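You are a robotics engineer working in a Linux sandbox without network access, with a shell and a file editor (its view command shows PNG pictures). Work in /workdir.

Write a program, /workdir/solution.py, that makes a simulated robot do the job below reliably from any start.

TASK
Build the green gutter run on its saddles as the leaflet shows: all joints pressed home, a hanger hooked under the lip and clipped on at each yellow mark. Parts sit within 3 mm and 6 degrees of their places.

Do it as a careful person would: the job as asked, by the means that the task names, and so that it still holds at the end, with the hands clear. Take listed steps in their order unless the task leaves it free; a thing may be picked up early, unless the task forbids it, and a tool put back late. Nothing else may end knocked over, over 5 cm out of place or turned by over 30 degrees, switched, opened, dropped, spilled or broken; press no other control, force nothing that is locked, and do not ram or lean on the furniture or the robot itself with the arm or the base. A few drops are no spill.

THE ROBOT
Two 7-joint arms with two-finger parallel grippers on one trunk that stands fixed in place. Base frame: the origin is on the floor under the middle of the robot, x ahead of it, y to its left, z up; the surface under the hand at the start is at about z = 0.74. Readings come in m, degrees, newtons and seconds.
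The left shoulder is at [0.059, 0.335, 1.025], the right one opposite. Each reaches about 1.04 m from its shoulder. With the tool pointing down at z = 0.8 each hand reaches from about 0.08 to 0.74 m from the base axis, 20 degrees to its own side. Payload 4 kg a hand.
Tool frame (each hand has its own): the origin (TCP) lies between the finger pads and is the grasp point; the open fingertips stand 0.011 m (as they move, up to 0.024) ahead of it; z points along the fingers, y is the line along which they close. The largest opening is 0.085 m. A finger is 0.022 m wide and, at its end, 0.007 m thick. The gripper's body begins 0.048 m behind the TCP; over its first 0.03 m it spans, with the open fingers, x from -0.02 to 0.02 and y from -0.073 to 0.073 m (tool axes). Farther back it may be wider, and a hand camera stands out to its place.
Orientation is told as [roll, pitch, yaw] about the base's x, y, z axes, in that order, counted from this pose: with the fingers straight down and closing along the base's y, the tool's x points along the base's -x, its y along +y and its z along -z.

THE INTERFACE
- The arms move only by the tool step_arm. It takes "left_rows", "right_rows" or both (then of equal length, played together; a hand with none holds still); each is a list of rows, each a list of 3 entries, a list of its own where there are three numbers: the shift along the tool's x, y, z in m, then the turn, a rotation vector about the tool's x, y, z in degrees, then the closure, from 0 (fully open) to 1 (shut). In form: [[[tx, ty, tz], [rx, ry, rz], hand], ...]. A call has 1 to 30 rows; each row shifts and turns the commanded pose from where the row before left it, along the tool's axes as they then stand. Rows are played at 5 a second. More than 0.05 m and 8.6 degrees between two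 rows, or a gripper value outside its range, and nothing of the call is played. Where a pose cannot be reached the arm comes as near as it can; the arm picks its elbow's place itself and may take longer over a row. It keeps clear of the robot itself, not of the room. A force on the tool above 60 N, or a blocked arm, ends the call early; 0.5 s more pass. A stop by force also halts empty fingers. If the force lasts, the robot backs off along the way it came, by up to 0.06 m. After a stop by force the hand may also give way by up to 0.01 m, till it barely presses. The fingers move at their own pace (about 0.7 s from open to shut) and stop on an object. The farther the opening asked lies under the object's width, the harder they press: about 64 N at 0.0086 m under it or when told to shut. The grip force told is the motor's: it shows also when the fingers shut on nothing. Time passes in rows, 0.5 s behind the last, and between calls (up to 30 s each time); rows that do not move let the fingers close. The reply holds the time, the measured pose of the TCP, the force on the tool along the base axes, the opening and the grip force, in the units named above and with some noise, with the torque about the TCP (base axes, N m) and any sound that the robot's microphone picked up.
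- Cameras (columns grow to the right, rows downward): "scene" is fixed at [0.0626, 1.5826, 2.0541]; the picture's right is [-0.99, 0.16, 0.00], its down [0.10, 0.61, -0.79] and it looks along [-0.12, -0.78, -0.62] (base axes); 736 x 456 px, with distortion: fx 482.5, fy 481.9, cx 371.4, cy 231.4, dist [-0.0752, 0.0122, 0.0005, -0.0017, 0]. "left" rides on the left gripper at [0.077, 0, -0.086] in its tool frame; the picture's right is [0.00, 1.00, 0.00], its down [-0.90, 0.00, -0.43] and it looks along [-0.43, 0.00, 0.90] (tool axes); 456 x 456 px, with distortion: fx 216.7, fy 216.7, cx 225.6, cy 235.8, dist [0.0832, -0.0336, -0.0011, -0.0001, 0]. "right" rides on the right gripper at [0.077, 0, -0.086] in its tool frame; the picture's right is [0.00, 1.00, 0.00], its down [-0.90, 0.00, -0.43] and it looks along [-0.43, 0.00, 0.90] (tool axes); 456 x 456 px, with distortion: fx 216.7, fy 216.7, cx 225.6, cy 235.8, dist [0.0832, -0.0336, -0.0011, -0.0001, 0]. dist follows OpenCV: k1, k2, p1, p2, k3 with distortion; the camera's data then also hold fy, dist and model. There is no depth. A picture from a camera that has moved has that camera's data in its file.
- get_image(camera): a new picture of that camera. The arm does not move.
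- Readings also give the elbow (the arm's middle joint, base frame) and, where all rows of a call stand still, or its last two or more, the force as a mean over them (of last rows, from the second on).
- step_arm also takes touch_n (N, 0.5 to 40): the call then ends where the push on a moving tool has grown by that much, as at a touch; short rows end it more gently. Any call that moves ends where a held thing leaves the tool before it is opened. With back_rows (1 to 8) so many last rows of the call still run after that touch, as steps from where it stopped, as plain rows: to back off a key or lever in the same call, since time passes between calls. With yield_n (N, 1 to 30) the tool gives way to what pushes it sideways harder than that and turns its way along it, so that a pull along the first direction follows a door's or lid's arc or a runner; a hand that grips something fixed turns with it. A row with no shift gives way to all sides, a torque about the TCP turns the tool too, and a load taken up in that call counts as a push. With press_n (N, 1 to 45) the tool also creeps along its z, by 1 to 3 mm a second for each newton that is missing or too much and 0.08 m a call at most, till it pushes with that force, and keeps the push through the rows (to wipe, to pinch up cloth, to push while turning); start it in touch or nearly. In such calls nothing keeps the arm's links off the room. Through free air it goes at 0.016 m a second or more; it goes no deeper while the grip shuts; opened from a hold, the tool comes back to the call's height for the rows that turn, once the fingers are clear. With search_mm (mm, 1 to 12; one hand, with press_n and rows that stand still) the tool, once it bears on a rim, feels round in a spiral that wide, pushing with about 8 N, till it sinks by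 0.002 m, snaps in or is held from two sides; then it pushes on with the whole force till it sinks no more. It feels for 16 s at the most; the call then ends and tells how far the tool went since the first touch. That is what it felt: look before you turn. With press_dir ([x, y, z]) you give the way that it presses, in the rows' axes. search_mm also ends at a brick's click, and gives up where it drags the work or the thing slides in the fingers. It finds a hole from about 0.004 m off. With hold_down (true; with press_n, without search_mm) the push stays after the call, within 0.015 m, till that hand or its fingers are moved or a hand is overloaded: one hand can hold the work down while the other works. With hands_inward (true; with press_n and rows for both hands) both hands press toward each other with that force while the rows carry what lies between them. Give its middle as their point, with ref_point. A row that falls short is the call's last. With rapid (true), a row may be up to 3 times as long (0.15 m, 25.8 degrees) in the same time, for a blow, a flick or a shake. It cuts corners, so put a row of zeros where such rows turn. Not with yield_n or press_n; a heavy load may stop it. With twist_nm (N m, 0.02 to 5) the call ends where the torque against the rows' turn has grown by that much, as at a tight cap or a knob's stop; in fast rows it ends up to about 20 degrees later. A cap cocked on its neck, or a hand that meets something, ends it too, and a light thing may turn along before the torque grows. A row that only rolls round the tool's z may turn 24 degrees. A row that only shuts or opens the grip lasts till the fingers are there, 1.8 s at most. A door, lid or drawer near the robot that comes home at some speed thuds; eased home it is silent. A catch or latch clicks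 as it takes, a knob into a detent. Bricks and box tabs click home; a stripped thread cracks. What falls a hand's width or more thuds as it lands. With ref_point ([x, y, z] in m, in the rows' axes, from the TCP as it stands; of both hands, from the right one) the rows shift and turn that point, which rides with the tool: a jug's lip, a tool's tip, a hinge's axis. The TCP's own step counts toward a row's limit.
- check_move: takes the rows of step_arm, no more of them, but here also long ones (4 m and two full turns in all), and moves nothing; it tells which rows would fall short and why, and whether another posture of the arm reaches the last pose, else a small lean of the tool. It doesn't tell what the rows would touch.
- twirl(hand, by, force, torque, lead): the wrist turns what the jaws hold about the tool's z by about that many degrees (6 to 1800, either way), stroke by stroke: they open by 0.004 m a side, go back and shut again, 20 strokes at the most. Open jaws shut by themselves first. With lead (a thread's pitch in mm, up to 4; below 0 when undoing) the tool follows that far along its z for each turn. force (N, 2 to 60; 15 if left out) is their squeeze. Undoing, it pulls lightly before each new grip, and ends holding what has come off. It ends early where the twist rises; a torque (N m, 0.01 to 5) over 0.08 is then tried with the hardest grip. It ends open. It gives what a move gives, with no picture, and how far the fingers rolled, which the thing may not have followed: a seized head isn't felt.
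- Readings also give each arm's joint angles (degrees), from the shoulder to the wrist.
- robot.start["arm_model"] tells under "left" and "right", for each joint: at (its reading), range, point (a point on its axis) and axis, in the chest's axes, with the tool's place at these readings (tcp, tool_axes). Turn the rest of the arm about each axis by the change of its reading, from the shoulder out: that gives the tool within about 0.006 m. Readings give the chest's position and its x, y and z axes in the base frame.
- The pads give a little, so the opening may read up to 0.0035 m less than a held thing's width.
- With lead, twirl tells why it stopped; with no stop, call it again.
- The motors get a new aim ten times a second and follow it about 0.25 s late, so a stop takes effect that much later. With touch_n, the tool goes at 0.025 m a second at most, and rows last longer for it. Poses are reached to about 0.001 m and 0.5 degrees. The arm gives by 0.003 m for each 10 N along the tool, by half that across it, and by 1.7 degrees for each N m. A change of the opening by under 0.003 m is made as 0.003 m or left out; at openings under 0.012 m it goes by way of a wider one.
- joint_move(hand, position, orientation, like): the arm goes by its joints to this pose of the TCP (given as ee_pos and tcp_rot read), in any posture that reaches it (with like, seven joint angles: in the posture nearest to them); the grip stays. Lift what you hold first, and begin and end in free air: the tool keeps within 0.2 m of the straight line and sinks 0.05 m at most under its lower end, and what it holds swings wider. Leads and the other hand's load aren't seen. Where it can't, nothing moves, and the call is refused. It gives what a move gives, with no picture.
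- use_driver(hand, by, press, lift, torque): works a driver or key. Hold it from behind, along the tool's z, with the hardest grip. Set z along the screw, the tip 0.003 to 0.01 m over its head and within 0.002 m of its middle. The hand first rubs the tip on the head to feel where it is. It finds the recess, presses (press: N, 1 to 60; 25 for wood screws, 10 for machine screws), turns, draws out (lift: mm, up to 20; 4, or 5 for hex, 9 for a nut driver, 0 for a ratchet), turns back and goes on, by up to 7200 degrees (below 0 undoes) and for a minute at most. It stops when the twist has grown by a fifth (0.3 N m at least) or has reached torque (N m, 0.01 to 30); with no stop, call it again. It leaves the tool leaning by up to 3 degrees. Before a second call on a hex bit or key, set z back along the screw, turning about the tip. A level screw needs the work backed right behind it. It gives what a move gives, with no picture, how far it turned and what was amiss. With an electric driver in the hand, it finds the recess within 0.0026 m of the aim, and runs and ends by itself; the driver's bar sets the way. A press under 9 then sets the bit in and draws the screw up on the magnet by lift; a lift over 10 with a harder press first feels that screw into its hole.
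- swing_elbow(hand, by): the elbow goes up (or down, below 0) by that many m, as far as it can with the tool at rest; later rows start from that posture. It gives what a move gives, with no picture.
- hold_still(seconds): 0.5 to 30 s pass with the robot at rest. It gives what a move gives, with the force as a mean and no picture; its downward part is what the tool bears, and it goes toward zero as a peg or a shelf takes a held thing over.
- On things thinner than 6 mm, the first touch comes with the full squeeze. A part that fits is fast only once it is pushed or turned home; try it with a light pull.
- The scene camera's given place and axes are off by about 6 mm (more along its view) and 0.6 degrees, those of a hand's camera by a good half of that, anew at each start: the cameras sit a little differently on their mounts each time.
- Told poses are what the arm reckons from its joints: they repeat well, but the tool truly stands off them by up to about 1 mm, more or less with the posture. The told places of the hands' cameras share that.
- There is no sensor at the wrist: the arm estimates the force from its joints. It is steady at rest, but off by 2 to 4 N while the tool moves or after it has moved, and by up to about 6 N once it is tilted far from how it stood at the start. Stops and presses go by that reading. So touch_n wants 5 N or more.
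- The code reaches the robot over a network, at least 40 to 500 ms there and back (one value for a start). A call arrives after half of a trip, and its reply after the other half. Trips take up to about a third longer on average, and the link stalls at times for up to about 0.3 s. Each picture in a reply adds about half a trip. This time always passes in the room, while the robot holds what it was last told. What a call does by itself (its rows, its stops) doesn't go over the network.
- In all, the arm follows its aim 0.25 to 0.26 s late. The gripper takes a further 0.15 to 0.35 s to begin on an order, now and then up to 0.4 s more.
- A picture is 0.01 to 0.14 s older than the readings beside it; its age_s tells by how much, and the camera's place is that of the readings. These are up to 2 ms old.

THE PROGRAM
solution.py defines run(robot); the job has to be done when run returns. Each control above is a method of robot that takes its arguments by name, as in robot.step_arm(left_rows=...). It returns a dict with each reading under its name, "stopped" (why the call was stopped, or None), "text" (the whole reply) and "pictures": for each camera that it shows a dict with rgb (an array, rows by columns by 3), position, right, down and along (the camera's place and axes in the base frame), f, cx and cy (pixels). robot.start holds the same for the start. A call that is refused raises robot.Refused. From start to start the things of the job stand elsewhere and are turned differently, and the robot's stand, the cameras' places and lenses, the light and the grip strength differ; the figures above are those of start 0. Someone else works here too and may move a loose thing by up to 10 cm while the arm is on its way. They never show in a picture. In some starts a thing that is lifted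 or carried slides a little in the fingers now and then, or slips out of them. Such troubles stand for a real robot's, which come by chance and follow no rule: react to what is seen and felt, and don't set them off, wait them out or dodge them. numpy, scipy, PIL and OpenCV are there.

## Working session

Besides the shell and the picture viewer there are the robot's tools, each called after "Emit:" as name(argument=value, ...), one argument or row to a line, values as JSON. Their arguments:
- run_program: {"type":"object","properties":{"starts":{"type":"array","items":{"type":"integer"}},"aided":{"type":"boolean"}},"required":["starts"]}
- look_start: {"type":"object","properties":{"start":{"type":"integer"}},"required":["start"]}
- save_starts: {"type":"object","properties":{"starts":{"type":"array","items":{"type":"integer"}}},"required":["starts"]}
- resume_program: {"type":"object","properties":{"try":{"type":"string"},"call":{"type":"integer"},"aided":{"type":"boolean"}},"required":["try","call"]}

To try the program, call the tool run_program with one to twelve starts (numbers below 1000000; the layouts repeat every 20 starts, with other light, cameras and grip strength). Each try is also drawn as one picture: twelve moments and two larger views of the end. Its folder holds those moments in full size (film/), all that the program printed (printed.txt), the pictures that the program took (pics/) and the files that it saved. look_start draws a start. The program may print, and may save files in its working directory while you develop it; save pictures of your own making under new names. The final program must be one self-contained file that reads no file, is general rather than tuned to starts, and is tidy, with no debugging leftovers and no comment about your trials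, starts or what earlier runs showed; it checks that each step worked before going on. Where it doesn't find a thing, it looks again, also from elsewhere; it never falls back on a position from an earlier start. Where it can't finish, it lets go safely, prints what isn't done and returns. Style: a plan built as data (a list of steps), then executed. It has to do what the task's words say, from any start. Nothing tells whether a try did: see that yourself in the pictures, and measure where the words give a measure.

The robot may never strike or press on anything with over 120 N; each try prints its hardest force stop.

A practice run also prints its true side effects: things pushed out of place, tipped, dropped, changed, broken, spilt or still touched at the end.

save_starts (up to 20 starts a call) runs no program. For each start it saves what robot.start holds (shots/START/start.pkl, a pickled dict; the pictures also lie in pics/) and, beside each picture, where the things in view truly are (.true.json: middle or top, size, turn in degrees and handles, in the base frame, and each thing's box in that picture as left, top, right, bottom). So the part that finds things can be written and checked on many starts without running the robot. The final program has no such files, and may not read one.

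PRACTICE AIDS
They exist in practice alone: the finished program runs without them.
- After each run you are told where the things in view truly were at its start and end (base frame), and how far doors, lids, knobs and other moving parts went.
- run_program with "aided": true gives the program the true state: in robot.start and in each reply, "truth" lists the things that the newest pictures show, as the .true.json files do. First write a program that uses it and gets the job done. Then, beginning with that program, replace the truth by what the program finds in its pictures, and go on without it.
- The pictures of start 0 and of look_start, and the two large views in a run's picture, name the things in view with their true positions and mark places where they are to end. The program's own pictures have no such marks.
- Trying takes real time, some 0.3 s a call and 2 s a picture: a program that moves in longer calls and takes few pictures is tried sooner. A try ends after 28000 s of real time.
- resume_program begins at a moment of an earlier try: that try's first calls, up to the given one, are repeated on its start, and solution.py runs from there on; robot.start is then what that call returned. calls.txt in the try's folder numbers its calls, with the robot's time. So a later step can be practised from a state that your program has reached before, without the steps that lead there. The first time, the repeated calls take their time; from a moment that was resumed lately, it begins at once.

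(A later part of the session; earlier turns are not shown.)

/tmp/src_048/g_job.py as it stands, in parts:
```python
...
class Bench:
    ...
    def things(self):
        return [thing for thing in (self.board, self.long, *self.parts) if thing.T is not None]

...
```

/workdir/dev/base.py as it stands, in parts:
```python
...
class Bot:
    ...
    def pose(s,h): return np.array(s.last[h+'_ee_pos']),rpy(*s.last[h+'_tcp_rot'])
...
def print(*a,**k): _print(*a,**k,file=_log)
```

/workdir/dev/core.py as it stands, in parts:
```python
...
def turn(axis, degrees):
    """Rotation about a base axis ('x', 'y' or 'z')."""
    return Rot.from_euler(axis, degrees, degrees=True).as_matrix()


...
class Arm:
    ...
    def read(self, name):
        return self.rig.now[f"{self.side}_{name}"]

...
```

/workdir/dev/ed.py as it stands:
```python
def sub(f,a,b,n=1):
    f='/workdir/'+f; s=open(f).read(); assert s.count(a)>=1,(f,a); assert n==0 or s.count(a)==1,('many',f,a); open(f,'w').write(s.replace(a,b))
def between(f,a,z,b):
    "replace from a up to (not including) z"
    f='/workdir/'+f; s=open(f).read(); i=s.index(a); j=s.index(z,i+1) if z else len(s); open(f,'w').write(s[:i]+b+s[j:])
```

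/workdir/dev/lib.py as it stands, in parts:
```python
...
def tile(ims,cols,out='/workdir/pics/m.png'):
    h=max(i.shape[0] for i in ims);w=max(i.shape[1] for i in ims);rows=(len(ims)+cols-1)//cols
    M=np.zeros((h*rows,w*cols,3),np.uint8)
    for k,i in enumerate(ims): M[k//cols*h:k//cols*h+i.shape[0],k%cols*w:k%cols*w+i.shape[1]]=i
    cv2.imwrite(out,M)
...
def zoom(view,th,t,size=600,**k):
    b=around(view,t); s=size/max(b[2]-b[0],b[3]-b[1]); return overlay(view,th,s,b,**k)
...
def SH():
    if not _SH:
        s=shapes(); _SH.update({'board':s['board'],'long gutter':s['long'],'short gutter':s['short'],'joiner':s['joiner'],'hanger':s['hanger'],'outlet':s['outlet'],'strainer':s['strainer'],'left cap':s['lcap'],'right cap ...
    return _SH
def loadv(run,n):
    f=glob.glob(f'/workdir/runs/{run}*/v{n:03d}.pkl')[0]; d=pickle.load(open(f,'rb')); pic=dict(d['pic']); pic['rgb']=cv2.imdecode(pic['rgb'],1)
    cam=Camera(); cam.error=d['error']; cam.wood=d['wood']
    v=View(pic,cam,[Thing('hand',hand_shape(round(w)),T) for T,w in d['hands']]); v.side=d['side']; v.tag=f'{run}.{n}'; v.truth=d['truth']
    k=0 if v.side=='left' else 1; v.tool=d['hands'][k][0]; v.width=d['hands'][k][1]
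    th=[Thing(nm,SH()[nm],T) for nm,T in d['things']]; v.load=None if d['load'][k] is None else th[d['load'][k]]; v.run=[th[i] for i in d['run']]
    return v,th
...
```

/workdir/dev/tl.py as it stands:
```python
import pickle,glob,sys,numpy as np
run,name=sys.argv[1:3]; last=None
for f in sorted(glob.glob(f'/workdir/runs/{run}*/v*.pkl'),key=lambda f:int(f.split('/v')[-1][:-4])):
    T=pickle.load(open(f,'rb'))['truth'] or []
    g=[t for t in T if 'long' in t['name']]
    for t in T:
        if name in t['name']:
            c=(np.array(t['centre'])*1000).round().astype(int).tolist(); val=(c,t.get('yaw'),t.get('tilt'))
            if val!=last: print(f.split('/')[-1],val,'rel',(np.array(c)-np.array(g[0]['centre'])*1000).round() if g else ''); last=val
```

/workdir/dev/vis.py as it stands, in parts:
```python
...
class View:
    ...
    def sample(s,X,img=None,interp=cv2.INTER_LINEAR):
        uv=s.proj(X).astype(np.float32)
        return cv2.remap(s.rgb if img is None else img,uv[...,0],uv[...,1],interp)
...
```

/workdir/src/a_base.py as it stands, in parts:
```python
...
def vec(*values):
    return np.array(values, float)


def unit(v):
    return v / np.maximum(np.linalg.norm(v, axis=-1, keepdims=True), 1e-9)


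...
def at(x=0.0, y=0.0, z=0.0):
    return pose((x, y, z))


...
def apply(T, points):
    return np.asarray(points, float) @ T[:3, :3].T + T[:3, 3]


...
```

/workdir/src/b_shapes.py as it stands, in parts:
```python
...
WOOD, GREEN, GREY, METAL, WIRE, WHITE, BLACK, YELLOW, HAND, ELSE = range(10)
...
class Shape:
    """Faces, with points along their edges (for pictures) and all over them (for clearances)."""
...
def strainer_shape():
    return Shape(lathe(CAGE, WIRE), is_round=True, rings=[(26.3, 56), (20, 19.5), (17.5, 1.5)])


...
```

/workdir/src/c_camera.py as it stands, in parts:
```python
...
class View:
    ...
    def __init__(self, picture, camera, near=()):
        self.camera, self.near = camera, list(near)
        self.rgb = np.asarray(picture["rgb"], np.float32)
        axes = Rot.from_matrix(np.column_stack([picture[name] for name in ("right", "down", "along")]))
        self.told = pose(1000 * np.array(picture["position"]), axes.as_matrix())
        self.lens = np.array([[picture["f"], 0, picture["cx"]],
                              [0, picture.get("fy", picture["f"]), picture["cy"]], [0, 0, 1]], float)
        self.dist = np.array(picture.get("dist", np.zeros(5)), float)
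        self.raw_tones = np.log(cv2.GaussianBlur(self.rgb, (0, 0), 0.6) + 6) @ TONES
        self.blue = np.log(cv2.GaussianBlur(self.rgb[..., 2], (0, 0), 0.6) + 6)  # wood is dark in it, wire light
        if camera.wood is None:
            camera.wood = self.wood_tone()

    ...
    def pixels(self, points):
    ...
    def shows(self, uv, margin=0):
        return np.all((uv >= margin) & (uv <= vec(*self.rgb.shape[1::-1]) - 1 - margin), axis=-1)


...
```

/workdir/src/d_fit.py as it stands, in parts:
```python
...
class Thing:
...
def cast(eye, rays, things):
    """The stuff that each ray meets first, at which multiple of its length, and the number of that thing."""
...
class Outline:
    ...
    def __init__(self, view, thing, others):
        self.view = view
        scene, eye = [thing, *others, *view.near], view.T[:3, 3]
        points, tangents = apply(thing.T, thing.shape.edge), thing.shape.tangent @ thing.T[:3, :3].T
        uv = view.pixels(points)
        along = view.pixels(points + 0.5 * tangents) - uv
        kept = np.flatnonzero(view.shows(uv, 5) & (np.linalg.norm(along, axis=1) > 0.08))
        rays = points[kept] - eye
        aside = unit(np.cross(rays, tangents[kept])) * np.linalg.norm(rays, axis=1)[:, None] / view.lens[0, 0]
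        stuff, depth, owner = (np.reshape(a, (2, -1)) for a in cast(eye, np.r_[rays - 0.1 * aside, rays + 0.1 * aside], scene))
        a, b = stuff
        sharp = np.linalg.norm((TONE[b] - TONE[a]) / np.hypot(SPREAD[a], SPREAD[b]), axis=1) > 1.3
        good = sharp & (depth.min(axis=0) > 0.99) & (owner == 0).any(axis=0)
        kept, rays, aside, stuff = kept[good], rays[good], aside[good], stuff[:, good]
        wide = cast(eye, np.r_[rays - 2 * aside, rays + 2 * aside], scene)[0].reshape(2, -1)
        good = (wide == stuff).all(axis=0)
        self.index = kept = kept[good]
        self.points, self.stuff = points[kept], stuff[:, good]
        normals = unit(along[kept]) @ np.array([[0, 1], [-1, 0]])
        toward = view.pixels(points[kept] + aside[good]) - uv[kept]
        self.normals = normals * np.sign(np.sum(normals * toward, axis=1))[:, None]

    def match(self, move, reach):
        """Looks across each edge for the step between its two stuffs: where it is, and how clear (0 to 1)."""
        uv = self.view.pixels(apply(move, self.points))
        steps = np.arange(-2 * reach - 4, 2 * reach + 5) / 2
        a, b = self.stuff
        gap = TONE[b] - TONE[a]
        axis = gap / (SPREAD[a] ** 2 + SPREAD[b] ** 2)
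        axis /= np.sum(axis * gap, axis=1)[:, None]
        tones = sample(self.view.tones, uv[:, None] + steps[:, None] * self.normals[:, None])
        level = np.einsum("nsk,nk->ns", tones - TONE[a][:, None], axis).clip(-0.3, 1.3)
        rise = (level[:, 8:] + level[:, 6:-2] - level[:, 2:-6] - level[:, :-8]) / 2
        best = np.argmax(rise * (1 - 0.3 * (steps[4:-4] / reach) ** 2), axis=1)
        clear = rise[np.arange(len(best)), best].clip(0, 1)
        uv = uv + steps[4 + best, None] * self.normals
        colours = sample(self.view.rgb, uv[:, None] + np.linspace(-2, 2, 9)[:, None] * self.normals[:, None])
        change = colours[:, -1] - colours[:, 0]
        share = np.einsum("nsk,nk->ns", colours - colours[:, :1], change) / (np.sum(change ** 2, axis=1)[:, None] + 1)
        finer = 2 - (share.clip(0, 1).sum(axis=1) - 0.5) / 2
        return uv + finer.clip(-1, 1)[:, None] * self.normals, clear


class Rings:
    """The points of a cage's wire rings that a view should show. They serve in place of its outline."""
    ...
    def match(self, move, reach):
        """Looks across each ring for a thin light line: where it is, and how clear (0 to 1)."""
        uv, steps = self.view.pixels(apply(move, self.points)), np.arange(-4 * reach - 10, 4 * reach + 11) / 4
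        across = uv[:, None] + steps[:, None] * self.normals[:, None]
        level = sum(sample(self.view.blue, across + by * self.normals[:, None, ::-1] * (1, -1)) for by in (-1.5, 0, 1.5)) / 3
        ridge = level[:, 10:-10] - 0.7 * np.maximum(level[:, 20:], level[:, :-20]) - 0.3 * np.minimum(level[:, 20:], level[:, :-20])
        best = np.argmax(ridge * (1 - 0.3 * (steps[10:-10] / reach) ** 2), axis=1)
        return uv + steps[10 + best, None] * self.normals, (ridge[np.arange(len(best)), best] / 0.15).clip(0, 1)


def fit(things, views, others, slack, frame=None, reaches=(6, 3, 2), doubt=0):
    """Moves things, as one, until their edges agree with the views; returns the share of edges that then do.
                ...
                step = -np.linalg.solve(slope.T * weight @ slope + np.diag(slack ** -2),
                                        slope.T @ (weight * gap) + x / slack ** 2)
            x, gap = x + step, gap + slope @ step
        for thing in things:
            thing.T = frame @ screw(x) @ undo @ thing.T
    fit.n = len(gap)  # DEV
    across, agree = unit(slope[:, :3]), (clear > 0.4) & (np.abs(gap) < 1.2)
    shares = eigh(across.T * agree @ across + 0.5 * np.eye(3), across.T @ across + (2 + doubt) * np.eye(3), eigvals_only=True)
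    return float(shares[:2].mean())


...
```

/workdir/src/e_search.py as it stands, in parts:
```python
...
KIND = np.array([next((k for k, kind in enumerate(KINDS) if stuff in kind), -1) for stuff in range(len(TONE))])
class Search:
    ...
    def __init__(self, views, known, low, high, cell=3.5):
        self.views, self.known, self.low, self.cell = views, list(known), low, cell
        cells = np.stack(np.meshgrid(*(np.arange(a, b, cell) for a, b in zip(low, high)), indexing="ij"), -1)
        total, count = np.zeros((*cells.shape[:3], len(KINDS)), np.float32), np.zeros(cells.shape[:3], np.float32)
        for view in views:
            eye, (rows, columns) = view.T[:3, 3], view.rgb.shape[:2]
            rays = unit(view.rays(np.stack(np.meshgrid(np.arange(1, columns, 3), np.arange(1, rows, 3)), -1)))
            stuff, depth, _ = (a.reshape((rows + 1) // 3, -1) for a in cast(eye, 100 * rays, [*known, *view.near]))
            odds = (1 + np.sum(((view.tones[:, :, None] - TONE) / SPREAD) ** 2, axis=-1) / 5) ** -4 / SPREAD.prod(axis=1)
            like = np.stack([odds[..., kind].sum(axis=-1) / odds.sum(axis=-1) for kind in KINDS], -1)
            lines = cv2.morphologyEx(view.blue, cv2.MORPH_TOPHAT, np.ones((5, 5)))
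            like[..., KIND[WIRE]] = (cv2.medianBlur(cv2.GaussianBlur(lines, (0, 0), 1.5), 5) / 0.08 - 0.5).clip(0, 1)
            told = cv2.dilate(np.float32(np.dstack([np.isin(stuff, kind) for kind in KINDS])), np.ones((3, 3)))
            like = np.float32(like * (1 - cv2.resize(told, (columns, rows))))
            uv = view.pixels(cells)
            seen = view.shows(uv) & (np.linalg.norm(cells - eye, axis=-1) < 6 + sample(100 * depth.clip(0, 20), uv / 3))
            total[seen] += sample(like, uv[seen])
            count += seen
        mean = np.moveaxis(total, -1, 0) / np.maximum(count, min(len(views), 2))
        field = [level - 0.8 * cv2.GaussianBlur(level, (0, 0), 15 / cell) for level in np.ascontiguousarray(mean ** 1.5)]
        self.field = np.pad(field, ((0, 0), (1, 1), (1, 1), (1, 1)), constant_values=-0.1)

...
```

```bash
cd /workdir; cat > /tmp/a.py <<'E'
exec(open('/workdir/dev/lib.py').read())
def tex(view):
    lines=cv2.morphologyEx(view.blue,cv2.MORPH_TOPHAT,np.ones((5,5)))
    return cv2.medianBlur(cv2.GaussianBlur(lines,(0,0),1.5),5)
def mesh(view):
    b=view.blue
    gx,gy=cv2.Sobel(b,-1,1,0)/8,cv2.Sobel(b,-1,0,1)/8
    xx,xy,yy=(cv2.GaussianBlur(a,(0,0),3) for a in (gx*gx,gx*gy,gy*gy))
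    return np.sqrt(np.maximum((xx+yy)/2-np.hypot((xx-yy)/2,xy),0))
def stats(v,th,T):
    s=Thing('strainer',SH()['strainer'],T); others=[t for t in th if t.name!='strainer']
    out=[]
    for ring in s.shape.rings:
        sh=Shape.__new__(Shape); sh.rings=[ring]; r=Rings(v,Thing('x',sh,T),others)
        if len(r.points)<10: out.append(np.nan); continue
        uv,c=r.match(np.eye(4),2); gap=np.linalg.norm(uv-v.pixels(r.points),axis=1)
        out.append(np.mean((c>0.4)&(gap<1.2)))
    p=apply(T,s.shape.cloud[::3]*(0.8,0.8,0.9)+(0,0,4)); eye=v.T[:3,3]; uv=v.pixels(p); k=v.shows(uv,3)&(cast(eye,p-eye,[*others,*v.near])[1]>0.99)
    if k.sum()<100: return None
    return np.r_[out,np.percentile(sample(tex(v),uv[k]),[25,50]),np.percentile(sample(mesh(v),uv[k]),[25,50]),np.linalg.norm(s.middle-eye)]
np.set_printoptions(precision=3)
for run in ('057_start12','055_start12','057_start8','053_start3','053_start4','053_start6','057_start15'):
    fs=sorted(glob.glob(f'runs/{run}/v*.pkl'),key=lambda f:int(f.split('/v')[-1][:-4])); ns=[int(f.split('/v')[-1][:-4]) for f in fs]
    R=[];F=[]
    for n in [n for n in ns if n<260]:
        v,th=loadv(run,n); t=[u for u in v.truth or [] if 'strainer' in u['name']]
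        if len(th)<3: continue
        if t and t[0]['centre'][2]<0.795:
            T=pose(np.array(t[0]['centre'])*1000)@at(0,0,-37.5); s=Thing('strainer',SH()['strainer'],T)
            if stats(v,th,T) is None: continue
            a=fit([s],[v],[t for t in th if t.name!='strainer'],vec(2,2,.1,.3,.3,1))
            r=stats(v,th,s.T)
            if r is not None: R.append(np.r_[a,r])
        for o in th:
            if o.name in('outlet','hanger','joiner') and n%3==0:
                s=Thing('strainer',SH()['strainer'],pose(o.middle)@at(0,0,-37)); a=fit([s],[v],[t for t in th if t.name!='strainer'],vec(6,6,6,8,8,1)); r=stats(v,th,s.T)
                if r is not None: F.append(np.r_[a,r])
    R=np.array(R);F=np.array(F)
    print(run,len(R),'true min',np.nanmin(R,0),'\n      med',np.nanmedian(R,0),'\n  false max',np.nanmax(F,0),'\n      med',np.nanmedian(F,0))
E
time python3 /tmp/a.py
```

```text
057_start12 9 true min [  0.277   0.324   0.333   0.146   0.02    0.034   0.029   0.034 168.987] 
      med [  0.379   0.75    0.441   0.25    0.029   0.048   0.031   0.037 304.892] 
  false max [  0.492   1.      0.192   0.111   0.004   0.014   0.018   0.032 347.943] 
      med [  0.297   0.523   0.096   0.111   0.003   0.01    0.016   0.028 282.91 ]
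055_start12 6 true min [  0.267   0.458   0.29    0.122   0.027   0.04    0.028   0.033 303.658] 
      med [  0.316   0.549   0.531   0.234   0.03    0.044   0.029   0.035 350.458] 
  false max [  0.472   1.      0.4       nan   0.005   0.014   0.024   0.034 382.074] 
      med [  0.159   0.292   0.108     nan   0.005   0.011   0.017   0.026 341.256]
057_start8 8 true min [  0.325   0.5     0.333   0.208   0.035   0.062   0.032   0.039 136.551] 
      med [  0.451   0.854   0.776   0.646   0.053   0.094   0.045   0.058 249.887] 
  false max [  0.502   0.875   0.407   0.133   0.022   0.049   0.047   0.062 291.558] 
      med [  0.125   0.242   0.102   0.125   0.005   0.008   0.008   0.012 225.014]
053_start3 6 true min [  0.387   0.75    0.583   0.104   0.07    0.101   0.047   0.057 312.408] 
      med [  0.517   0.844   0.628   0.219   0.084   0.113   0.054   0.065 312.69 ] 
  false max [  0.459   0.821     nan     nan   0.001   0.003   0.013   0.017 255.326] 
      med [  0.459   0.821     nan     nan   0.001   0.003   0.013   0.017 255.326]
053_start4 5 true min [  0.45    0.417   0.677   0.526   0.029   0.041   0.033   0.039 132.561] 
      med [  0.488   0.756   0.826   0.667   0.034   0.06    0.037   0.046 305.893] 
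  false max [  0.423   0.868   0.302   0.037   0.029   0.051   0.037   0.048 274.255] 
      med [  0.204   0.319   0.101   0.      0.002   0.005   0.007   0.012 210.331]
053_start6 10 true min [  0.37    0.792   0.646   0.125   0.053   0.098   0.043   0.054 221.588] 
      med [  0.486   0.812   0.729   0.542   0.086   0.126   0.053   0.065 297.93 ] 
  false max [  0.474   0.896   0.273   0.133   0.006   0.01    0.015   0.022 304.503] 
      med [  0.126   0.206   0.146   0.067   0.002   0.005   0.007   0.011 203.547]
057_start15 3 true min [  0.474   0.542   0.667   0.604   0.063   0.112   0.058   0.07  130.602] 
      med [  0.548   0.729   0.708   0.708   0.077   0.129   0.069   0.083 170.076] 
  false max [  0.534   0.896   0.586   0.364   0.093   0.142   0.078   0.09  538.838] 
      med [  0.17    0.25    0.214   0.133   0.005   0.01    0.008   0.019 226.125]/tmp/a.py:39: RuntimeWarning: All-NaN slice encountered
  print(run,len(R),'true min',np.nanmin(R,0),'\n      med',np.nanmedian(R,0),'\n  false max',np.nanmax(F,0),'\n      med',np.nanmedian(F,0))

real	0m19.938s
user	0m19.380s
sys	0m0.395s
```

```bash
cd /workdir; cat > /tmp/e.py <<'E'
exec(open('/workdir/dev/ed.py').read())
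sub('src/b_shapes.py','rings=[(26.3, 56), (20, 19.5), (17.5, 1.5)]','rings=[(26.3, 56), (20, 19.5)]')
sub('src/c_camera.py','''        if camera.wood is None:
''','''        lines = cv2.morphologyEx(self.blue, cv2.MORPH_TOPHAT, np.ones((5, 5)))
        self.mesh = cv2.medianBlur(cv2.GaussianBlur(lines, (0, 0), 1.5), 5)  # how full of thin light lines each place is
        if camera.wood is None:
''')
sub('src/e_search.py','''            lines = cv2.morphologyEx(view.blue, cv2.MORPH_TOPHAT, np.ones((5, 5)))
            like[..., KIND[WIRE]] = (cv2.medianBlur(cv2.GaussianBlur(lines, (0, 0), 1.5), 5) / 0.08 - 0.5).clip(0, 1)
''','''            like[..., KIND[WIRE]] = (view.mesh / 0.07 - 0.35).clip(0, 1)
''')
between('src/d_fit.py','''        uv = view.pixels(points)
        kept = view.shows(uv, 5) & (cast(eye, points - eye''','''    def match(self, move, reach):
        """Looks across each ring''','''
        def seen(places):
            return view.shows(view.pixels(places), 5) & (cast(eye, places - eye, [*others, *view.near])[1] > 0.99)

        kept, inside = seen(points), apply(thing.T, thing.shape.cloud[::3] * (0.8, 0.8, 0.9) + (0, 0, 4))
        self.points = points[kept]
        self.normals = unit(view.pixels(ahead) - view.pixels(points))[kept] @ np.array([[0, 1], [-1, 0]])
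        mesh = sample(view.mesh, view.pixels(inside))[seen(inside)]
        self.trust = np.clip(np.percentile(mesh, 30) / 0.02, 0, 1) if len(mesh) else 0.0  # rings count only on a mesh

''')
sub('src/d_fit.py','''(ridge[np.arange(len(best)), best] / 0.15).clip(0, 1)''','''self.trust * (ridge[np.arange(len(best)), best] / 0.12).clip(0, 1)''')
E
python3 /tmp/e.py; sed -i 's/for ring in s.shape.rings:/for ring in []:/' /tmp/a.py; python3 /tmp/a.py 2>/dev/null; python3 dev/resurvey.py 057_start12 055_start12 053_start3 053_start4
```

```text
057_start12 9 true min [  0.275   0.019   0.034   0.029   0.034 168.989] 
      med [  0.447   0.03    0.048   0.031   0.037 304.95 ] 
  false max [  0.021   0.004   0.015   0.019   0.03  346.379] 
      med [  0.018   0.003   0.011   0.016   0.027 282.205]
055_start12 6 true min [  0.31    0.027   0.04    0.028   0.033 303.721] 
      med [  0.375   0.03    0.044   0.029   0.035 350.527] 
  false max [  0.025   0.005   0.015   0.024   0.034 382.423] 
      med [  0.017   0.005   0.012   0.017   0.027 341.021]
057_start8 8 true min [  0.355   0.035   0.062   0.032   0.039 136.571] 
      med [  0.493   0.052   0.095   0.045   0.058 249.924] 
  false max [  0.496   0.016   0.045   0.046   0.062 291.626] 
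      med [  0.019   0.005   0.009   0.008   0.013 224.637]
053_start3 6 true min [  0.478   0.071   0.101   0.047   0.057 312.407] 
      med [  0.524   0.084   0.113   0.054   0.065 312.694] 
  false max [  0.026   0.001   0.003   0.013   0.017 257.526] 
      med [  0.026   0.001   0.003   0.013   0.017 257.526]
053_start4 5 true min [  0.473   0.029   0.041   0.033   0.038 132.545] 
      med [  0.513   0.034   0.06    0.037   0.046 306.01 ] 
  false max [  0.353   0.028   0.048   0.037   0.051 273.555] 
      med [  0.036   0.002   0.004   0.005   0.01  183.724]
053_start6 10 true min [  0.381   0.053   0.098   0.043   0.054 221.646] 
      med [  0.528   0.085   0.126   0.053   0.065 297.952] 
  false max [  0.03    0.006   0.01    0.014   0.021 305.355] 
      med [  0.014   0.003   0.004   0.008   0.013 203.504]
057_start15 3 true min [  0.477   0.063   0.113   0.058   0.07  130.529] 
      med [  0.523   0.079   0.13    0.069   0.082 170.109] 
  false max [  0.535   0.095   0.141   0.078   0.089 387.515] 
      med [  0.02    0.005   0.011   0.008   0.018 224.549]
057_start12 55s joi:0.46[1.1 1.2] sho:0.82[1.9 1.4] han:0.67[1. 0.8] han:0.67[0.7 0.5] han:0.64[1.2 1. ] out:0.74[-0.2 0.3] str:0.37[0.4 0.2] lef:0.00[ 0.1 -0.3] rig:0.00[0.7 1.1] [-75.4 114.7]
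055_start12 55s joi:0.44[0.8 1.1] sho:0.79[1.5 1.4] han:0.70[1.2 0.8] han:0.68[0.8 0.5] han:0.60[1.1 1.3] out:0.74[-0.3 0.4] str:0.34? lef:0.00[ 0.4 -0.1] rig:0.00[0.9 1.1] [-75.4 114.6]
053_start3 46s joi:0.52[ 0.6 -0.1] sho:0.78[ 1.4 -0.2] han:0.75[1.1 0.1] han:0.75[0.8 0. ] han:0.75[0.6 0.1] out:0.86[-0.1 0.2] str:0.45[0.3 0.4] lef:0.00[ 0.3 -1. ] rig:0.00[ 0.8 -1.5] [-75.2 115. ]
053_start4 46s joi:0.60[1.1 0.4] sho:0.85[2.1 0.6] han:0.74[1.3 0.6] han:0.76[0.9 0.9] han:0.64[0.9 1.1] out:0.75[0.1 1.2] str:0.52[0. 1.9] lef:0.00[0.4 2.1] rig:0.00[1.2 0.7] [-75.5 114.9]
```

```bash
cd /workdir; cat > /tmp/e.py <<'E'
exec(open('/workdir/dev/ed.py').read())
sub('src/d_fit.py','''    return float(shares[:2].mean())
''','''    return float(shares[:2].mean() ** (0.65 if things[0].shape.rings else 1))  # much of a ring is always lost in the mesh
''')
E
python3 /tmp/e.py; for r in runs/053_start3 runs/053_start6 runs/055_start8; do grep -B7 -A0 "left the tool" $r/log.txt | grep -v "look\|fit\|---" | sed -E 's/\[ +/[/g; s/ +/ /g; s/ \]/]/g' | cut -c1-130; grep -A25 "left the tool" $r/log.txt | grep "best" | cut -c1-170; done; grep -l "left the tool" runs/*/log.txt
```

```text
#97 [234] R[-229.4 -268.4 58.6][0.5 -0.2 270.] F[0 -1 0] w1.9 d0.3 
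#99 [240] L[11.2 187.7 118.3][0.1 0.1 90.1] F[2 0 0] w85.3 d1.1 
#101 [242] L[10.4 188.7 24.3][0.1 0.1 89.6] F[2 1 1] w85.3 d0.6 
#102 [245] L[10.3 188.3 -5.6][0. 0.1 89.6] F[1 1 0] w85.3 d0.8 
#103 [246] R[-228.9 -268.7 148.][0.6 -0.2 270.] F[0 0 1] w0.0 d183.8 stopped in row 4 (right hand): the held thing left the tool; 
--
#318 [606] L[24.9 19.4 28.7][-0. -0.1 180.] F[0 1 7] w44.0 d6.1 
#319 [607] L[25.1 19.2 28.5][0.1 -0.2 180.] F[-2 2 13] w44.3 d9.9 
#320 [608] L[25.3 19. 28.3][0.1 -0.2 180.] F[-4 3 18] w44.8 d13.7 
#321 [610] L[25.6 19. 28.5][0.1 -0.5 180.] F[-8 5 24] w43.2 d17.9 
#322 [611] L[25.7 18.9 27.4][-0. -0.5 180.] F[-9 5 28] w43.5 d20.8 heard: snap
#323 [613] L[25.8 18.5 27.9][-0. -0.3 179.9] F[0 0 1] w42.1 d0.6 
#324 [614] L[24.9 18.9 62.7][-0. -0.7 180.] F[1 0 -3] w44.8 d65.2 stopped in row 2 (left hand): the held thing left the tool; the 
#64 [150] R[-99.4 -428.9 32.2][-0.2 0.6 270.4] F[2 0 0] w2.4 d1.0 
#66 [152] L[7.9 189.3 118.5][-0.1 -0.1 90.2] F[-1 1 -1] w85.2 d0.7 
#68 [154] L[10.5 191.2 23.6][0. 0.4 89.6] F[1 1 0] w85.2 d0.9 
#69 [156] L[10.7 191.8 -6.8][0.1 0.4 89.6] F[0 2 1] w85.2 d0.9 
#70 [158] R[-98.9 -430. 154.9][-0.2 0.6 270.4] F[1 -1 0] w0.0 d230.0 stopped in row 5 (right hand): the held thing left the tool; 
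--
#196 [358] L[-144.8 -10.5 35.7][-3.2 -4.1 138.5] F[1 0 -1] w40.4 d0.4 
#197 [359] L[-145.4 -9.1 33.7][-3. -3.6 138.5] F[1 1 -2] w40.4 d0.4 
#198 [361] L[-143. -10.8 -8.2][-3. -3.6 138.5] F[0 1 0] w40.4 d0.6 
#199 [363] L[-143.1 -10.8 -8.1][-3. -3.6 139.] F[1 1 0] w22.0 d0.7 
#201 [365] L[-142.6 -11. 91.8][-3.1 -3.7 139.1] F[0 1 -1] w0.0 d214.4 stopped in row 4 (left hand): the held thing left the tool; 
--
#281 [481] L[25. 23.8 28.1][-0.3 -0.4 180.1] F[-1 1 11] w44.4 d5.8 
#282 [482] L[25.1 23.5 27.9][-0.3 -0.4 180.1] F[-4 2 17] w44.8 d9.6 
#283 [483] L[24.9 23.7 28.][-0.3 -0.4 180.1] F[-6 2 22] w45.2 d13.6 
#284 [484] L[25.1 23.5 28.1][-0.2 -0.4 180.] F[-9 4 29] w44.0 d17.7 
#285 [485] L[25.1 23.5 27.9][-0.3 -0.6 180.] F[-10 4 34] w44.0 d21.5 
#286 [486] L[25.1 23.5 26.7][-0.1 -0.6 180.] F[-12 4 40] w44.0 d24.3 heard: snap
#287 [488] L[25. 24.9 27.4][-0.5 -0.8 180.] F[-2 -2 4] w45.2 d1.6 stopped in row 5 (left hand): the held thing left the tool; the 
#30 [87] R[-228.4 -270. 60.7][0.2 -0.4 270.1] F[0 0 2] w1.9 d0.7 
#32 [90] L[7.7 190.3 120.3][0.3 -0.1 90.3] F[0 1 2] w85.3 d1.1 
#34 [92] L[7.9 189.4 24.9][-0.2 0. 89.8] F[0 0 2] w85.3 d0.5 
#35 [94] L[7.8 189.2 -5.6][-0.2 0. 89.8] F[0 -1 2] w85.3 d0.8 
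#36 [96] R[-228.9 -270.4 193.3][0.3 -0.6 270.1] F[-1 -1 1] w0.0 d202.2 stopped in row 6 (right hand): the held thing left the tool
--
#330 [562] L[24. 19.7 28.4][-0. -0.2 179.9] F[-2 0 7] w44.3 d4.9 
#331 [563] L[24.2 19.6 28.2][-0. -0.3 179.9] F[-4 1 12] w45.0 d8.7 
#332 [564] L[24.2 19.5 28.1][-0.1 -0.4 179.8] F[-6 1 18] w45.0 d12.6 
#333 [566] L[24.6 19.8 28.2][-0.2 -0.3 179.8] F[-8 2 24] w43.7 d16.7 
#334 [567] L[24.6 19.8 28.2][-0.2 -0.4 179.8] F[-10 3 29] w43.7 d20.7 
#335 [568] L[24.7 19.8 27.9][-0.3 -0.5 179.8] F[-12 4 35] w44.0 d24.4 
#336 [569] L[24.4 19.8 27.][-0.2 -0.5 179.8] F[-14 3 39] w44.0 d27.5 heard: snap
#337 [570] L[25. 22.3 27.3][-0.1 -0.7 179.8] F[-1 -1 -1] w45.3 d2.6 stopped in row 5 (left hand): the held thing left the tool; th
runs/043_start7/log.txt
runs/048_start21/log.txt
runs/048_start22/log.txt
runs/049_start21/log.txt
runs/049_start24/log.txt
runs/051_start22/log.txt
runs/051_start24/log.txt
runs/053_start3/log.txt
runs/053_start6/log.txt
runs/055_start14/log.txt
runs/055_start8/log.txt
runs/057_start12/log.txt
runs/057_start15/log.txt
runs/057_start8/log.txt
```

```bash
cd /workdir; grep -E "relay|best .* cap|can_pass|!!!" runs/057_start12/log.txt | cut -c1-190 | sed -n '1,60p'; python3 dev/tl.py 057_start12 right-hand
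```

```text
--- relay ['strainer'] real 552
#248 can_pass left True [ 15.2  24.6  27.4  -2.4  -7.1 164.4] [-164.7   76.4   -4.6   60.     0.1  270.1]
--- relay ['strainer'] real 574
--- relay ['left cap'] real 577
#257 can_pass left True [ 17.  274.1  40.8  -0.7  -0.  180.1] [ 16.8 274.4  40.2   0.   -0.  180.1]
     best 0.12 n354 [0.12, 0.08, 0.05, 0.06, 0.1, 0.08, 0.04, 0.03] left cap [ 59.3 199.   11.1] [ 0. -0. 89.]  err[ 55.3 -17.   26.1] y-178.0 t16
     best 0.39 n329 [0.35, 0.02, 0.35, 0.04, 0.39, 0.03, 0.16, 0.17] left cap [ -2.4 197.3   2.5] [146.9 -10.1   5. ] moved[-61.7  -1.7  -8.6] err[ -6.4 -18.7  17.5] y-178.0 t16
--- relay ['strainer'] real 648
--- relay ['left cap'] real 651
--- relay ['right cap'] real 652
#292 can_pass right True [  17.6 -469.3   40.1   -1.1   -0.1  180.1] [  18.7 -470.6   40.2    0.    -0.   180.1]
     best 0.37 n364 [0.13, 0.37, 0.05, 0.07, 0.06, 0.03, 0.04, 0.03] right cap [   3.4 -463.7   11.1] [-0.3  0.   0.5]  err[ 0.4  2.3 -0.9] y0.0 t90
     best 0.14 n313 [0.13, 0.12, 0.07, 0.14, 0.1, 0.12, 0.13, 0.09] right cap [ -13.1 -463.9    8.5] [-1.4 27.6 -0.6] moved[-16.5  -0.2  -2.6] err[-16.1   2.1  -3.5] y0.0 t90
--- relay ['strainer'] real 725
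--- relay ['left cap'] real 728
--- relay ['right cap'] real 729
#330 can_pass right True [  18.3 -469.4   40.2   -0.3    0.   180.5] [  18.7 -470.6   40.2    0.    -0.   180.1]
     best 0.38 n354 [0.12, 0.38, 0.06, 0.07, 0.07, 0.03, 0.04, 0.05] right cap [   3.1 -463.9   11.1] [-0.5  0.   0.3]  err[ 0.1  2.1 -0.9] y0.0 t90
     best 0.39 n188 [0.14, 0.1, 0.07, 0.33, 0.21, 0.39, 0.14, 0.11] right cap [   2.4 -464.    11.5] [-1.3  2.1  0.1] moved[-0.7 -0.1  0.5] err[-0.6  2.  -0.5] y0.0 t90
--- relay ['strainer'] real 788
--- relay ['left cap'] real 791
--- relay ['right cap'] real 792
#358 can_pass right True [  18.1 -469.6   40.2   -0.5    0.   180.3] [  18.7 -470.6   40.2    0.    -0.   180.1]
     best 0.33 n433 [0.2, 0.33, 0.33, 0.2, 0.09, 0.07, 0.05, 0.03] right cap [   4.1 -466.7   11.1] [ 0.6 -0.   0.9]  err[ 0.1  1.3 -0.9] y0.0 t94
     best 0.51 n209 [0.25, 0.51, 0.16, 0.48, 0.21, 0.27, 0.18, 0.15] right cap [   4.  -466.    11.7] [ 3.1 -0.3  0.3] moved[-0.1  0.7  0.7] err[-0.   2.  -0.3] y0.0 t94
--- relay ['strainer'] real 833
--- relay ['left cap'] real 837
--- relay ['right cap'] real 837
#380 can_pass right True [  18.8 -473.5   40.5    3.1   -0.2  180.3] [  18.7 -470.6   40.2    0.    -0.   180.1]
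     best 0.39 n360 [0.39, 0.22, 0.23, 0.39, 0.36, 0.05, 0.15, 0.37] right cap [   3.  -464.8   11.1] [ 0.2 -0.  -0.1]  err[ 0.   1.2 -0.9] y0.0 t92
     best 0.42 n189 [0.25, 0.42, 0.23, 0.42, 0.24, 0.41, 0.16, 0.11] right cap [   3.3 -464.6   12.2] [ 0.6 -0.6 -0.2] moved[0.2 0.2 1.1] err[0.3 1.4 0.2] y0.0 t92
--- relay ['strainer'] real 907
--- relay ['left cap'] real 911
--- relay ['right cap'] real 911
#417 can_pass right True [  17.9 -470.9   40.1    0.2   -0.   179.9] [  18.7 -470.6   40.2    0.    -0.   180.1]
     best 0.35 n359 [0.21, 0.35, 0.34, 0.19, 0.06, 0.04, 0.33, 0.18] right cap [   2.7 -467.2   11.1] [0.6 0.  0.7]  err[ 0.7  0.8 -0.9] y0.0 t94
     best 0.48 n328 [0.23, 0.48, 0.26, 0.48, 0.14, 0.24, 0.16, 0.22] right cap [   3.  -466.5   11.9] [ 2.8 -0.7  0.1] moved[0.3 0.7 0.8] err[ 1.   1.5 -0.1] y0.0 t94
--- relay ['strainer'] real 975
--- relay ['left cap'] real 978
--- relay ['right cap'] real 979
#453 can_pass right True [  17.5 -473.8   40.9    2.8   -0.7  180.1] [  18.7 -470.6   40.2    0.    -0.   180.1]
     best 0.37 n358 [0.04, 0.37, 0.05, 0.07, 0.07, 0.03, 0.04, 0.03] right cap [   3.9 -462.6   11.1] [-0.4  0.   0.3]  err[-0.1  2.4 -0.9] y0.0 t90
     best 0.14 n162 [0.14, 0.11, 0.04, 0.14, 0.1, 0.06, 0.08, 0.09] right cap [ -20.6 -471.5   31.6] [-18.5  71.6 165. ] moved[-24.4  -8.9  20.6] err[-24.6  -6.5  19.6] y0.0 t90
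--- relay ['strainer'] real 1023
--- relay ['left cap'] real 1026
--- relay ['right cap'] real 1027
#475 can_pass right True [  18.8 -468.3   40.2   -0.4    0.   180.3] [  18.7 -470.6   40.2    0.    -0.   180.1]
     best 0.34 n366 [0.18, 0.34, 0.07, 0.34, 0.31, 0.08, 0.07, 0.03] right cap [   5.3 -467.1   11.1] [ 0.6 -0.   0.8]  err[ 0.3  0.9 -0.9] y0.0 t94
     best 0.49 n314 [0.15, 0.17, 0.18, 0.14, 0.18, 0.49, 0.19, 0.49] right cap [   5.2 -466.4   11.9] [ 2.8 -0.6  0.2] moved[-0.2  0.7  0.9] err[ 0.2  1.6 -0.1] y0.0 t94
--- relay ['strainer'] real 1070
--- relay ['left cap'] real 1073
--- relay ['right cap'] real 1074
#497 can_pass right True [  19.8 -473.8   40.9    2.8   -0.6  180.2] [  18.7 -470.6   40.2    0.    -0.   180.1]
     best 0.33 n368 [0.2, 0.33, 0.33, 0.21, 0.06, 0.06, 0.11, 0.08] right cap [   2.7 -467.    11.1] [ 0.6 -0.   0.8]  err[ 0.7  1.  -0.9] y0.0 t94
     best 0.49 n250 [0.26, 0.49, 0.26, 0.49, 0.15, 0.16, 0.06, 0.05] right cap [   2.6 -466.2   11.9] [ 3.  -0.2  0.2] moved[-0.   0.8  0.8] err[ 0.6  1.8 -0.1] y0.0 t94
!!! take Trouble the strainer cannot be taken
!!! put_strainer Trouble the strainer cannot be taken
--- relay ['strainer'] real 1128
--- relay ['left cap'] real 1131
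--- relay ['right cap'] real 1131
v004.pkl ([672, -415, 800], 0.0, 90) rel [   2. -465.  -33.]
v325.pkl ([673, -416, 800], 0.0, 90) rel [   1. -468.  -33.]
v375.pkl ([674, -418, 800], 0.0, 94) rel [   2. -470.  -33.]
v412.pkl ([673, -416, 800], 0.0, 92) rel [   1. -468.  -33.]
v448.pkl ([672, -418, 800], 0.0, 94) rel [   0. -470.  -33.]
v470.pkl ([674, -415, 800], 0.0, 90) rel [   2. -467.  -33.]
v492.pkl ([675, -418, 800], 0.0, 94) rel [   3. -470.  -33.]
v514.pkl ([672, -418, 800], 0.0, 94) rel [   0. -470.  -33.]
v546.pkl ([675, -418, 800], 0.0, 94) rel [   3. -470.  -33.]
v568.pkl ([673, -417, 800], 0.0, 92) rel [   1. -469.  -33.]
v590.pkl ([673, -418, 800], 0.0, 94) rel [   1. -470.  -33.]
v613.pkl ([674, -415, 800], 0.0, 90) rel [   2. -467.  -33.]
v635.pkl ([672, -415, 800], 0.0, 90) rel [   0. -467.  -33.]
v657.pkl ([673, -418, 800], 0.0, 94) rel [   1. -470.  -33.]
v679.pkl ([674, -417, 800], 0.0, 93) rel [   2. -469.  -33.]
v715.pkl ([675, -416, 800], 0.0, 91) rel [   3. -468.  -33.]
v737.pkl ([673, -415, 800], 0.0, 90) rel [   1. -467.  -33.]
v760.pkl ([674, -414, 800], 0.0, 90) rel [   2. -466.  -33.]
v791.pkl ([673, -414, 800], 0.0, 90) rel [   1. -466.  -33.]
v814.pkl ([673, -417, 800], 0.0, 93) rel [   1. -469.  -33.]
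v835.pkl ([673, -414, 800], 0.0, 90) rel [   1. -466.  -33.]
v857.pkl ([673, -418, 800], 0.0, 94) rel [   1. -470.  -33.]
v878.pkl ([674, -418, 800], 0.0, 94) rel [   2. -470.  -33.]
v900.pkl ([673, -418, 800], 0.0, 94) rel [   1. -470.  -33.]
v944.pkl ([674, -415, 800], 0.0, 90) rel [   2. -467.  -33.]
v966.pkl ([673, -417, 800], 0.0, 93) rel [   1. -469.  -33.]
v1002.pkl ([674, -458, 774], -1.0, 162) rel [   2. -510.  -59.]
```

```bash
cd /workdir; ls runs/057_start12/v10*.pkl | head -20 | tr '\n' ' '; grep -A14 "#1002 look" runs/057_start12/log.txt | cut -c1-180; cat > /tmp/a.py <<'E'
exec(open('/workdir/dev/lib.py').read())
ims=[]
for ns,name,guess in (((287,289,291),'left cap',lambda c:pose(c)@turn('z',2)@turn('x',106)@at(0,7,-43)),((1002,1004,1006),'right cap',lambda c:pose(c)@turn('z',-1)@turn('x',72)@at(0,-7,-43))):
    vs=[loadv('057_start12',n) for n in ns]; th=[t for t in vs[0][1] if t.name!=name]; views=[v for v,_ in vs]
    s=Thing(name,SH()[name],np.eye(4)); u=[u for u in views[0].truth if name.split()[0]+'-hand' in u['name']][0]; c=np.array(u['centre'])*1000
    best=[]
    for a in (106,74,-106,-74):
        s.T=pose(c)@turn('x',a)@at(*-s.shape.middle); r=fit([s],views,th,vec(8,8,8,12,12,12),reaches=(9,5,3,2),doubt=6); best.append((r,s.T)); print(a,round(r,2),s.middle-c,Rot.from_matrix(s.T[:3,:3]).as_euler('xyz',degrees=True))
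    s.T=max(best,key=lambda e:e[0])[1]
    for v in views: ims.append(zoom(v,th+[s],s,520,match=True,only=[name],gain=1.3))
tile(ims,3)
E
python3 /tmp/a.py
```

```text
runs/057_start12/v1002.pkl runs/057_start12/v1004.pkl runs/057_start12/v1006.pkl runs/057_start12/v1008.pkl runs/057_start12/v1010.pkl runs/057_start12/v1012.pkl runs/057_start12/v1014.pkl runs/057_start12/v1016.pkl runs/057_start12/v1018.pkl runs/057_start12/v1020.pkl runs/057_start12/v1022.pkl runs/057_start12/v1025.pkl runs/057_start12/v1027.pkl runs/057_start12/v1029.pkl runs/057_start12/v1031.pkl runs/057_start12/v1036.pkl runs/057_start12/v1037.pkl runs/057_start12/v1039.pkl runs/057_start12/v104.pkl runs/057_start12/v1040.pkl #1002 look right
#1003 [2021] R[ -64.5 -464.3  166.8][  0.1  -9.8 179.9] F[-2  1 -2] w85.1 d0.7  
#1004 look right
#1005 [2026] R[   3.3 -379.   159. ][-15.2  -0.1  90.1] F[-3  2  1] w85.1 d0.9  
#1006 look right
     fit 0.68 n291  long gutter [ 4.1  2.6 44.7] [ 0.  -0.  -0.1] moved[-0.   0.3 -0. ] err[ 2.1  0.6 -0.3] y-90.0 t0
     best 0.09 n309 [0.06, 0.04, 0.05, 0.03, 0.07, 0.09, 0.04, 0.03] right cap [  51.2 -471.7   11.1] [0.1 0.  0.6]  err[47.2 36.3 25.1] y-1.0 t162
     best 0.34 n349 [0.26, 0.17, 0.31, 0.06, 0.15, 0.21, 0.34, 0.09] right cap [  23.3 -522.3   -1.9] [-148.8  -18.4  170.8] moved[-27.9 -50.6 -13. ] err[ 19.3 -14.3  12.1] y-1.0 t
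#1007 [2035] L[-69.5 166.  158.7][ 15.2  -0.3 270.3] F[-1  0  0] w84.8 d0.8  
#1008 look left
#1009 [2039] L[-136.2  251.4  166.8][ -0.  -10.  179.8] F[-2  0 -1] w84.8 d1.4  
#1010 look left
#1011 [2044] L[-69.8 337.5 159.5][-14.8   0.1  90.1] F[-2  0  1] w84.8 d0.7  
#1012 look left
     fit 0.67 n254  long gutter [ 3.2  1.8 44.7] [ 0. -0. -0.] moved[-0.9 -0.9 -0. ] err[ 1.2 -0.2 -0.3] y-90.0 t0
106 0.74 [ 0.13  0.61 -1.22] [105.65  -0.44   2.11]
74 0.74 [ 0.3   0.74 -1.87] [104.62  -0.15   1.96]
-106 0.39 [-0.67  2.13 -2.72] [-76.6   -0.52   1.37]
-74 0.39 [-1.36  1.93 -0.77] [-74.13  -1.43   1.74]
106 0.72 [ 0.27 -0.73 -0.95] [108.39  -0.02  -1.37]
74 0.71 [ 0.37 -0.66 -1.31] [108.05  -0.    -1.43]
-106 0.35 [  5.46   4.28 -13.51] [-71.48  -0.8   -1.74]
-74 0.35 [  4.7    4.42 -11.21] [-69.86  -1.55  -1.49]
```

View /workdir/pics/m.png

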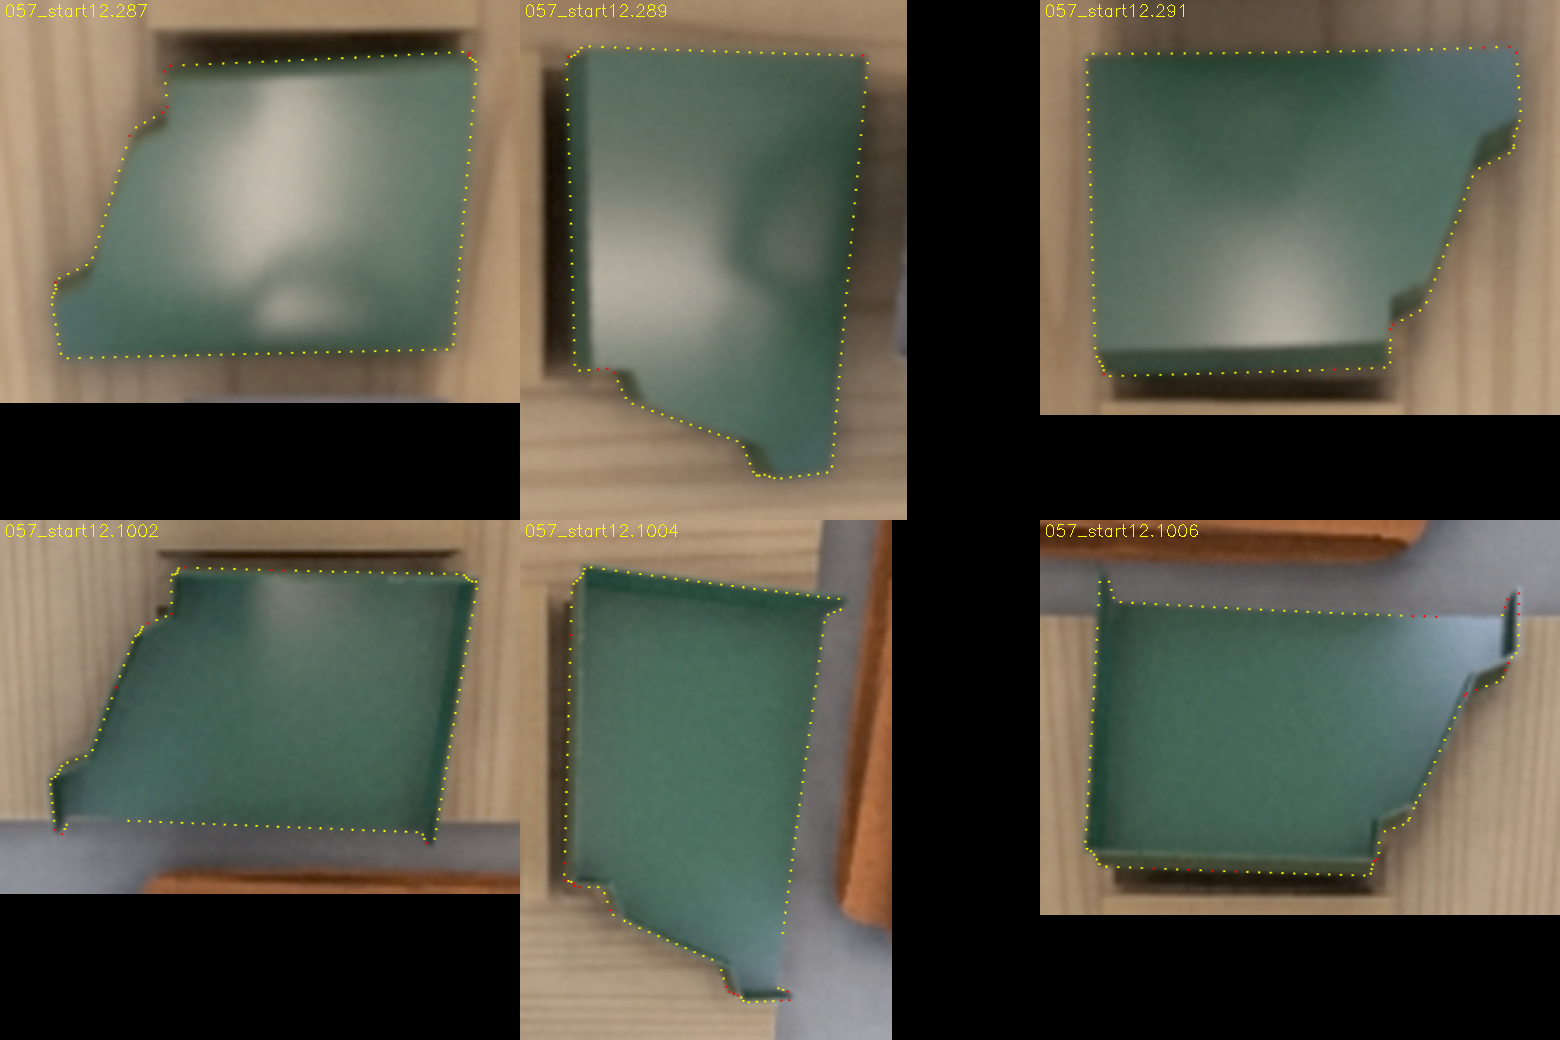

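```bash
cd /workdir; awk '/--- set_down \[.right/{f=1} /--- seek/{f=0} f&&/as much as was asked|w2.[0-9] d[0-9.]+ *$/' runs/057_start12/log.txt | sed -E 's/\[ +/[/g; s/ +/ /g; s/\]\[/ /; s/[][R]//g' | awk '/stopped/{print $4,$5}' | sort -n | awk '{printf "%s:%d ",$1,$2}'; echo; grep -E "fit .* board" runs/057_start12/log.txt | head -5 | cut -c1-150; grep -h "^ *fit 0\.[012].* cap" runs/05*/log.txt | cut -c1-160 | head; grep -c "seek" runs/05[1-7]*/log.txt; grep -h -B2 -e "--- seek" runs/04[5-9]*/log.txt runs/05[0-5]*/log.txt | grep -E "^ +fit" | awk '{print $4,$5}' | cut -d[ -f1 | sort | uniq -c
```

```text
-475.1:60 -475.:60 -474.9:59 -474.8:59 -474.:60 -472.8:59 -472.6:58 -472.6:59 -472.3:40 -472.2:58 -471.8:59 -471.6:59 -471.4:60 -471.2:42 -471.:40 -471.:40 -470.9:40 -470.9:41 -470.8:41 -470.7:40 -470.7:41 -470.7:61 -470.2:60 -470.1:61 -470.1:61 -470.:61 -469.7:62 -469.1:61 -468.9:61 -468.7:62 -468.6:61 -468.6:62 -468.5:61 -467.6:61 -467.2:60 -467.2:62 -466.6:61 -466.5:61 
     fit 0.74 n2195  board [-69.7 -99.  -19.5] [ 0.  -0.   0.1] moved[ 0.2  0.7 -0. ] 
     fit 0.84 n973  board [-69.1 -99.  -19.5] [ 0.  -0.   0.1] moved[ 0.6 -0.  -0. ] 
     fit 0.84 n966  board [-69.3 -98.8 -19.5] [ 0.  -0.   0.1] moved[-0.1  0.2 -0. ] 
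     fit 0.84 n927  board [-69.1 -99.  -19.5] [ 0.  -0.   0.1] moved[ 0.1 -0.2 -0. ] 
     fit 0.80 n927  board [-69.2 -99.2 -19.5] [ 0.  -0.   0.1] moved[-0.1 -0.2 -0. ] 
runs/051_start22/log.txt:1
runs/051_start24/log.txt:0
runs/052_start24/log.txt:0
runs/053_start3/log.txt:3
runs/053_start4/log.txt:1
runs/053_start5/log.txt:4
runs/053_start6/log.txt:2
runs/055_start12/log.txt:5
runs/055_start14/log.txt:0
runs/055_start15/log.txt:4
runs/055_start8/log.txt:2
runs/056_start14/log.txt:0
runs/057_start12/log.txt:32
runs/057_start15/log.txt:0
runs/057_start16/log.txt:1
runs/057_start8/log.txt:1
      4 hanger 
      4 joiner 
     18 right cap
```

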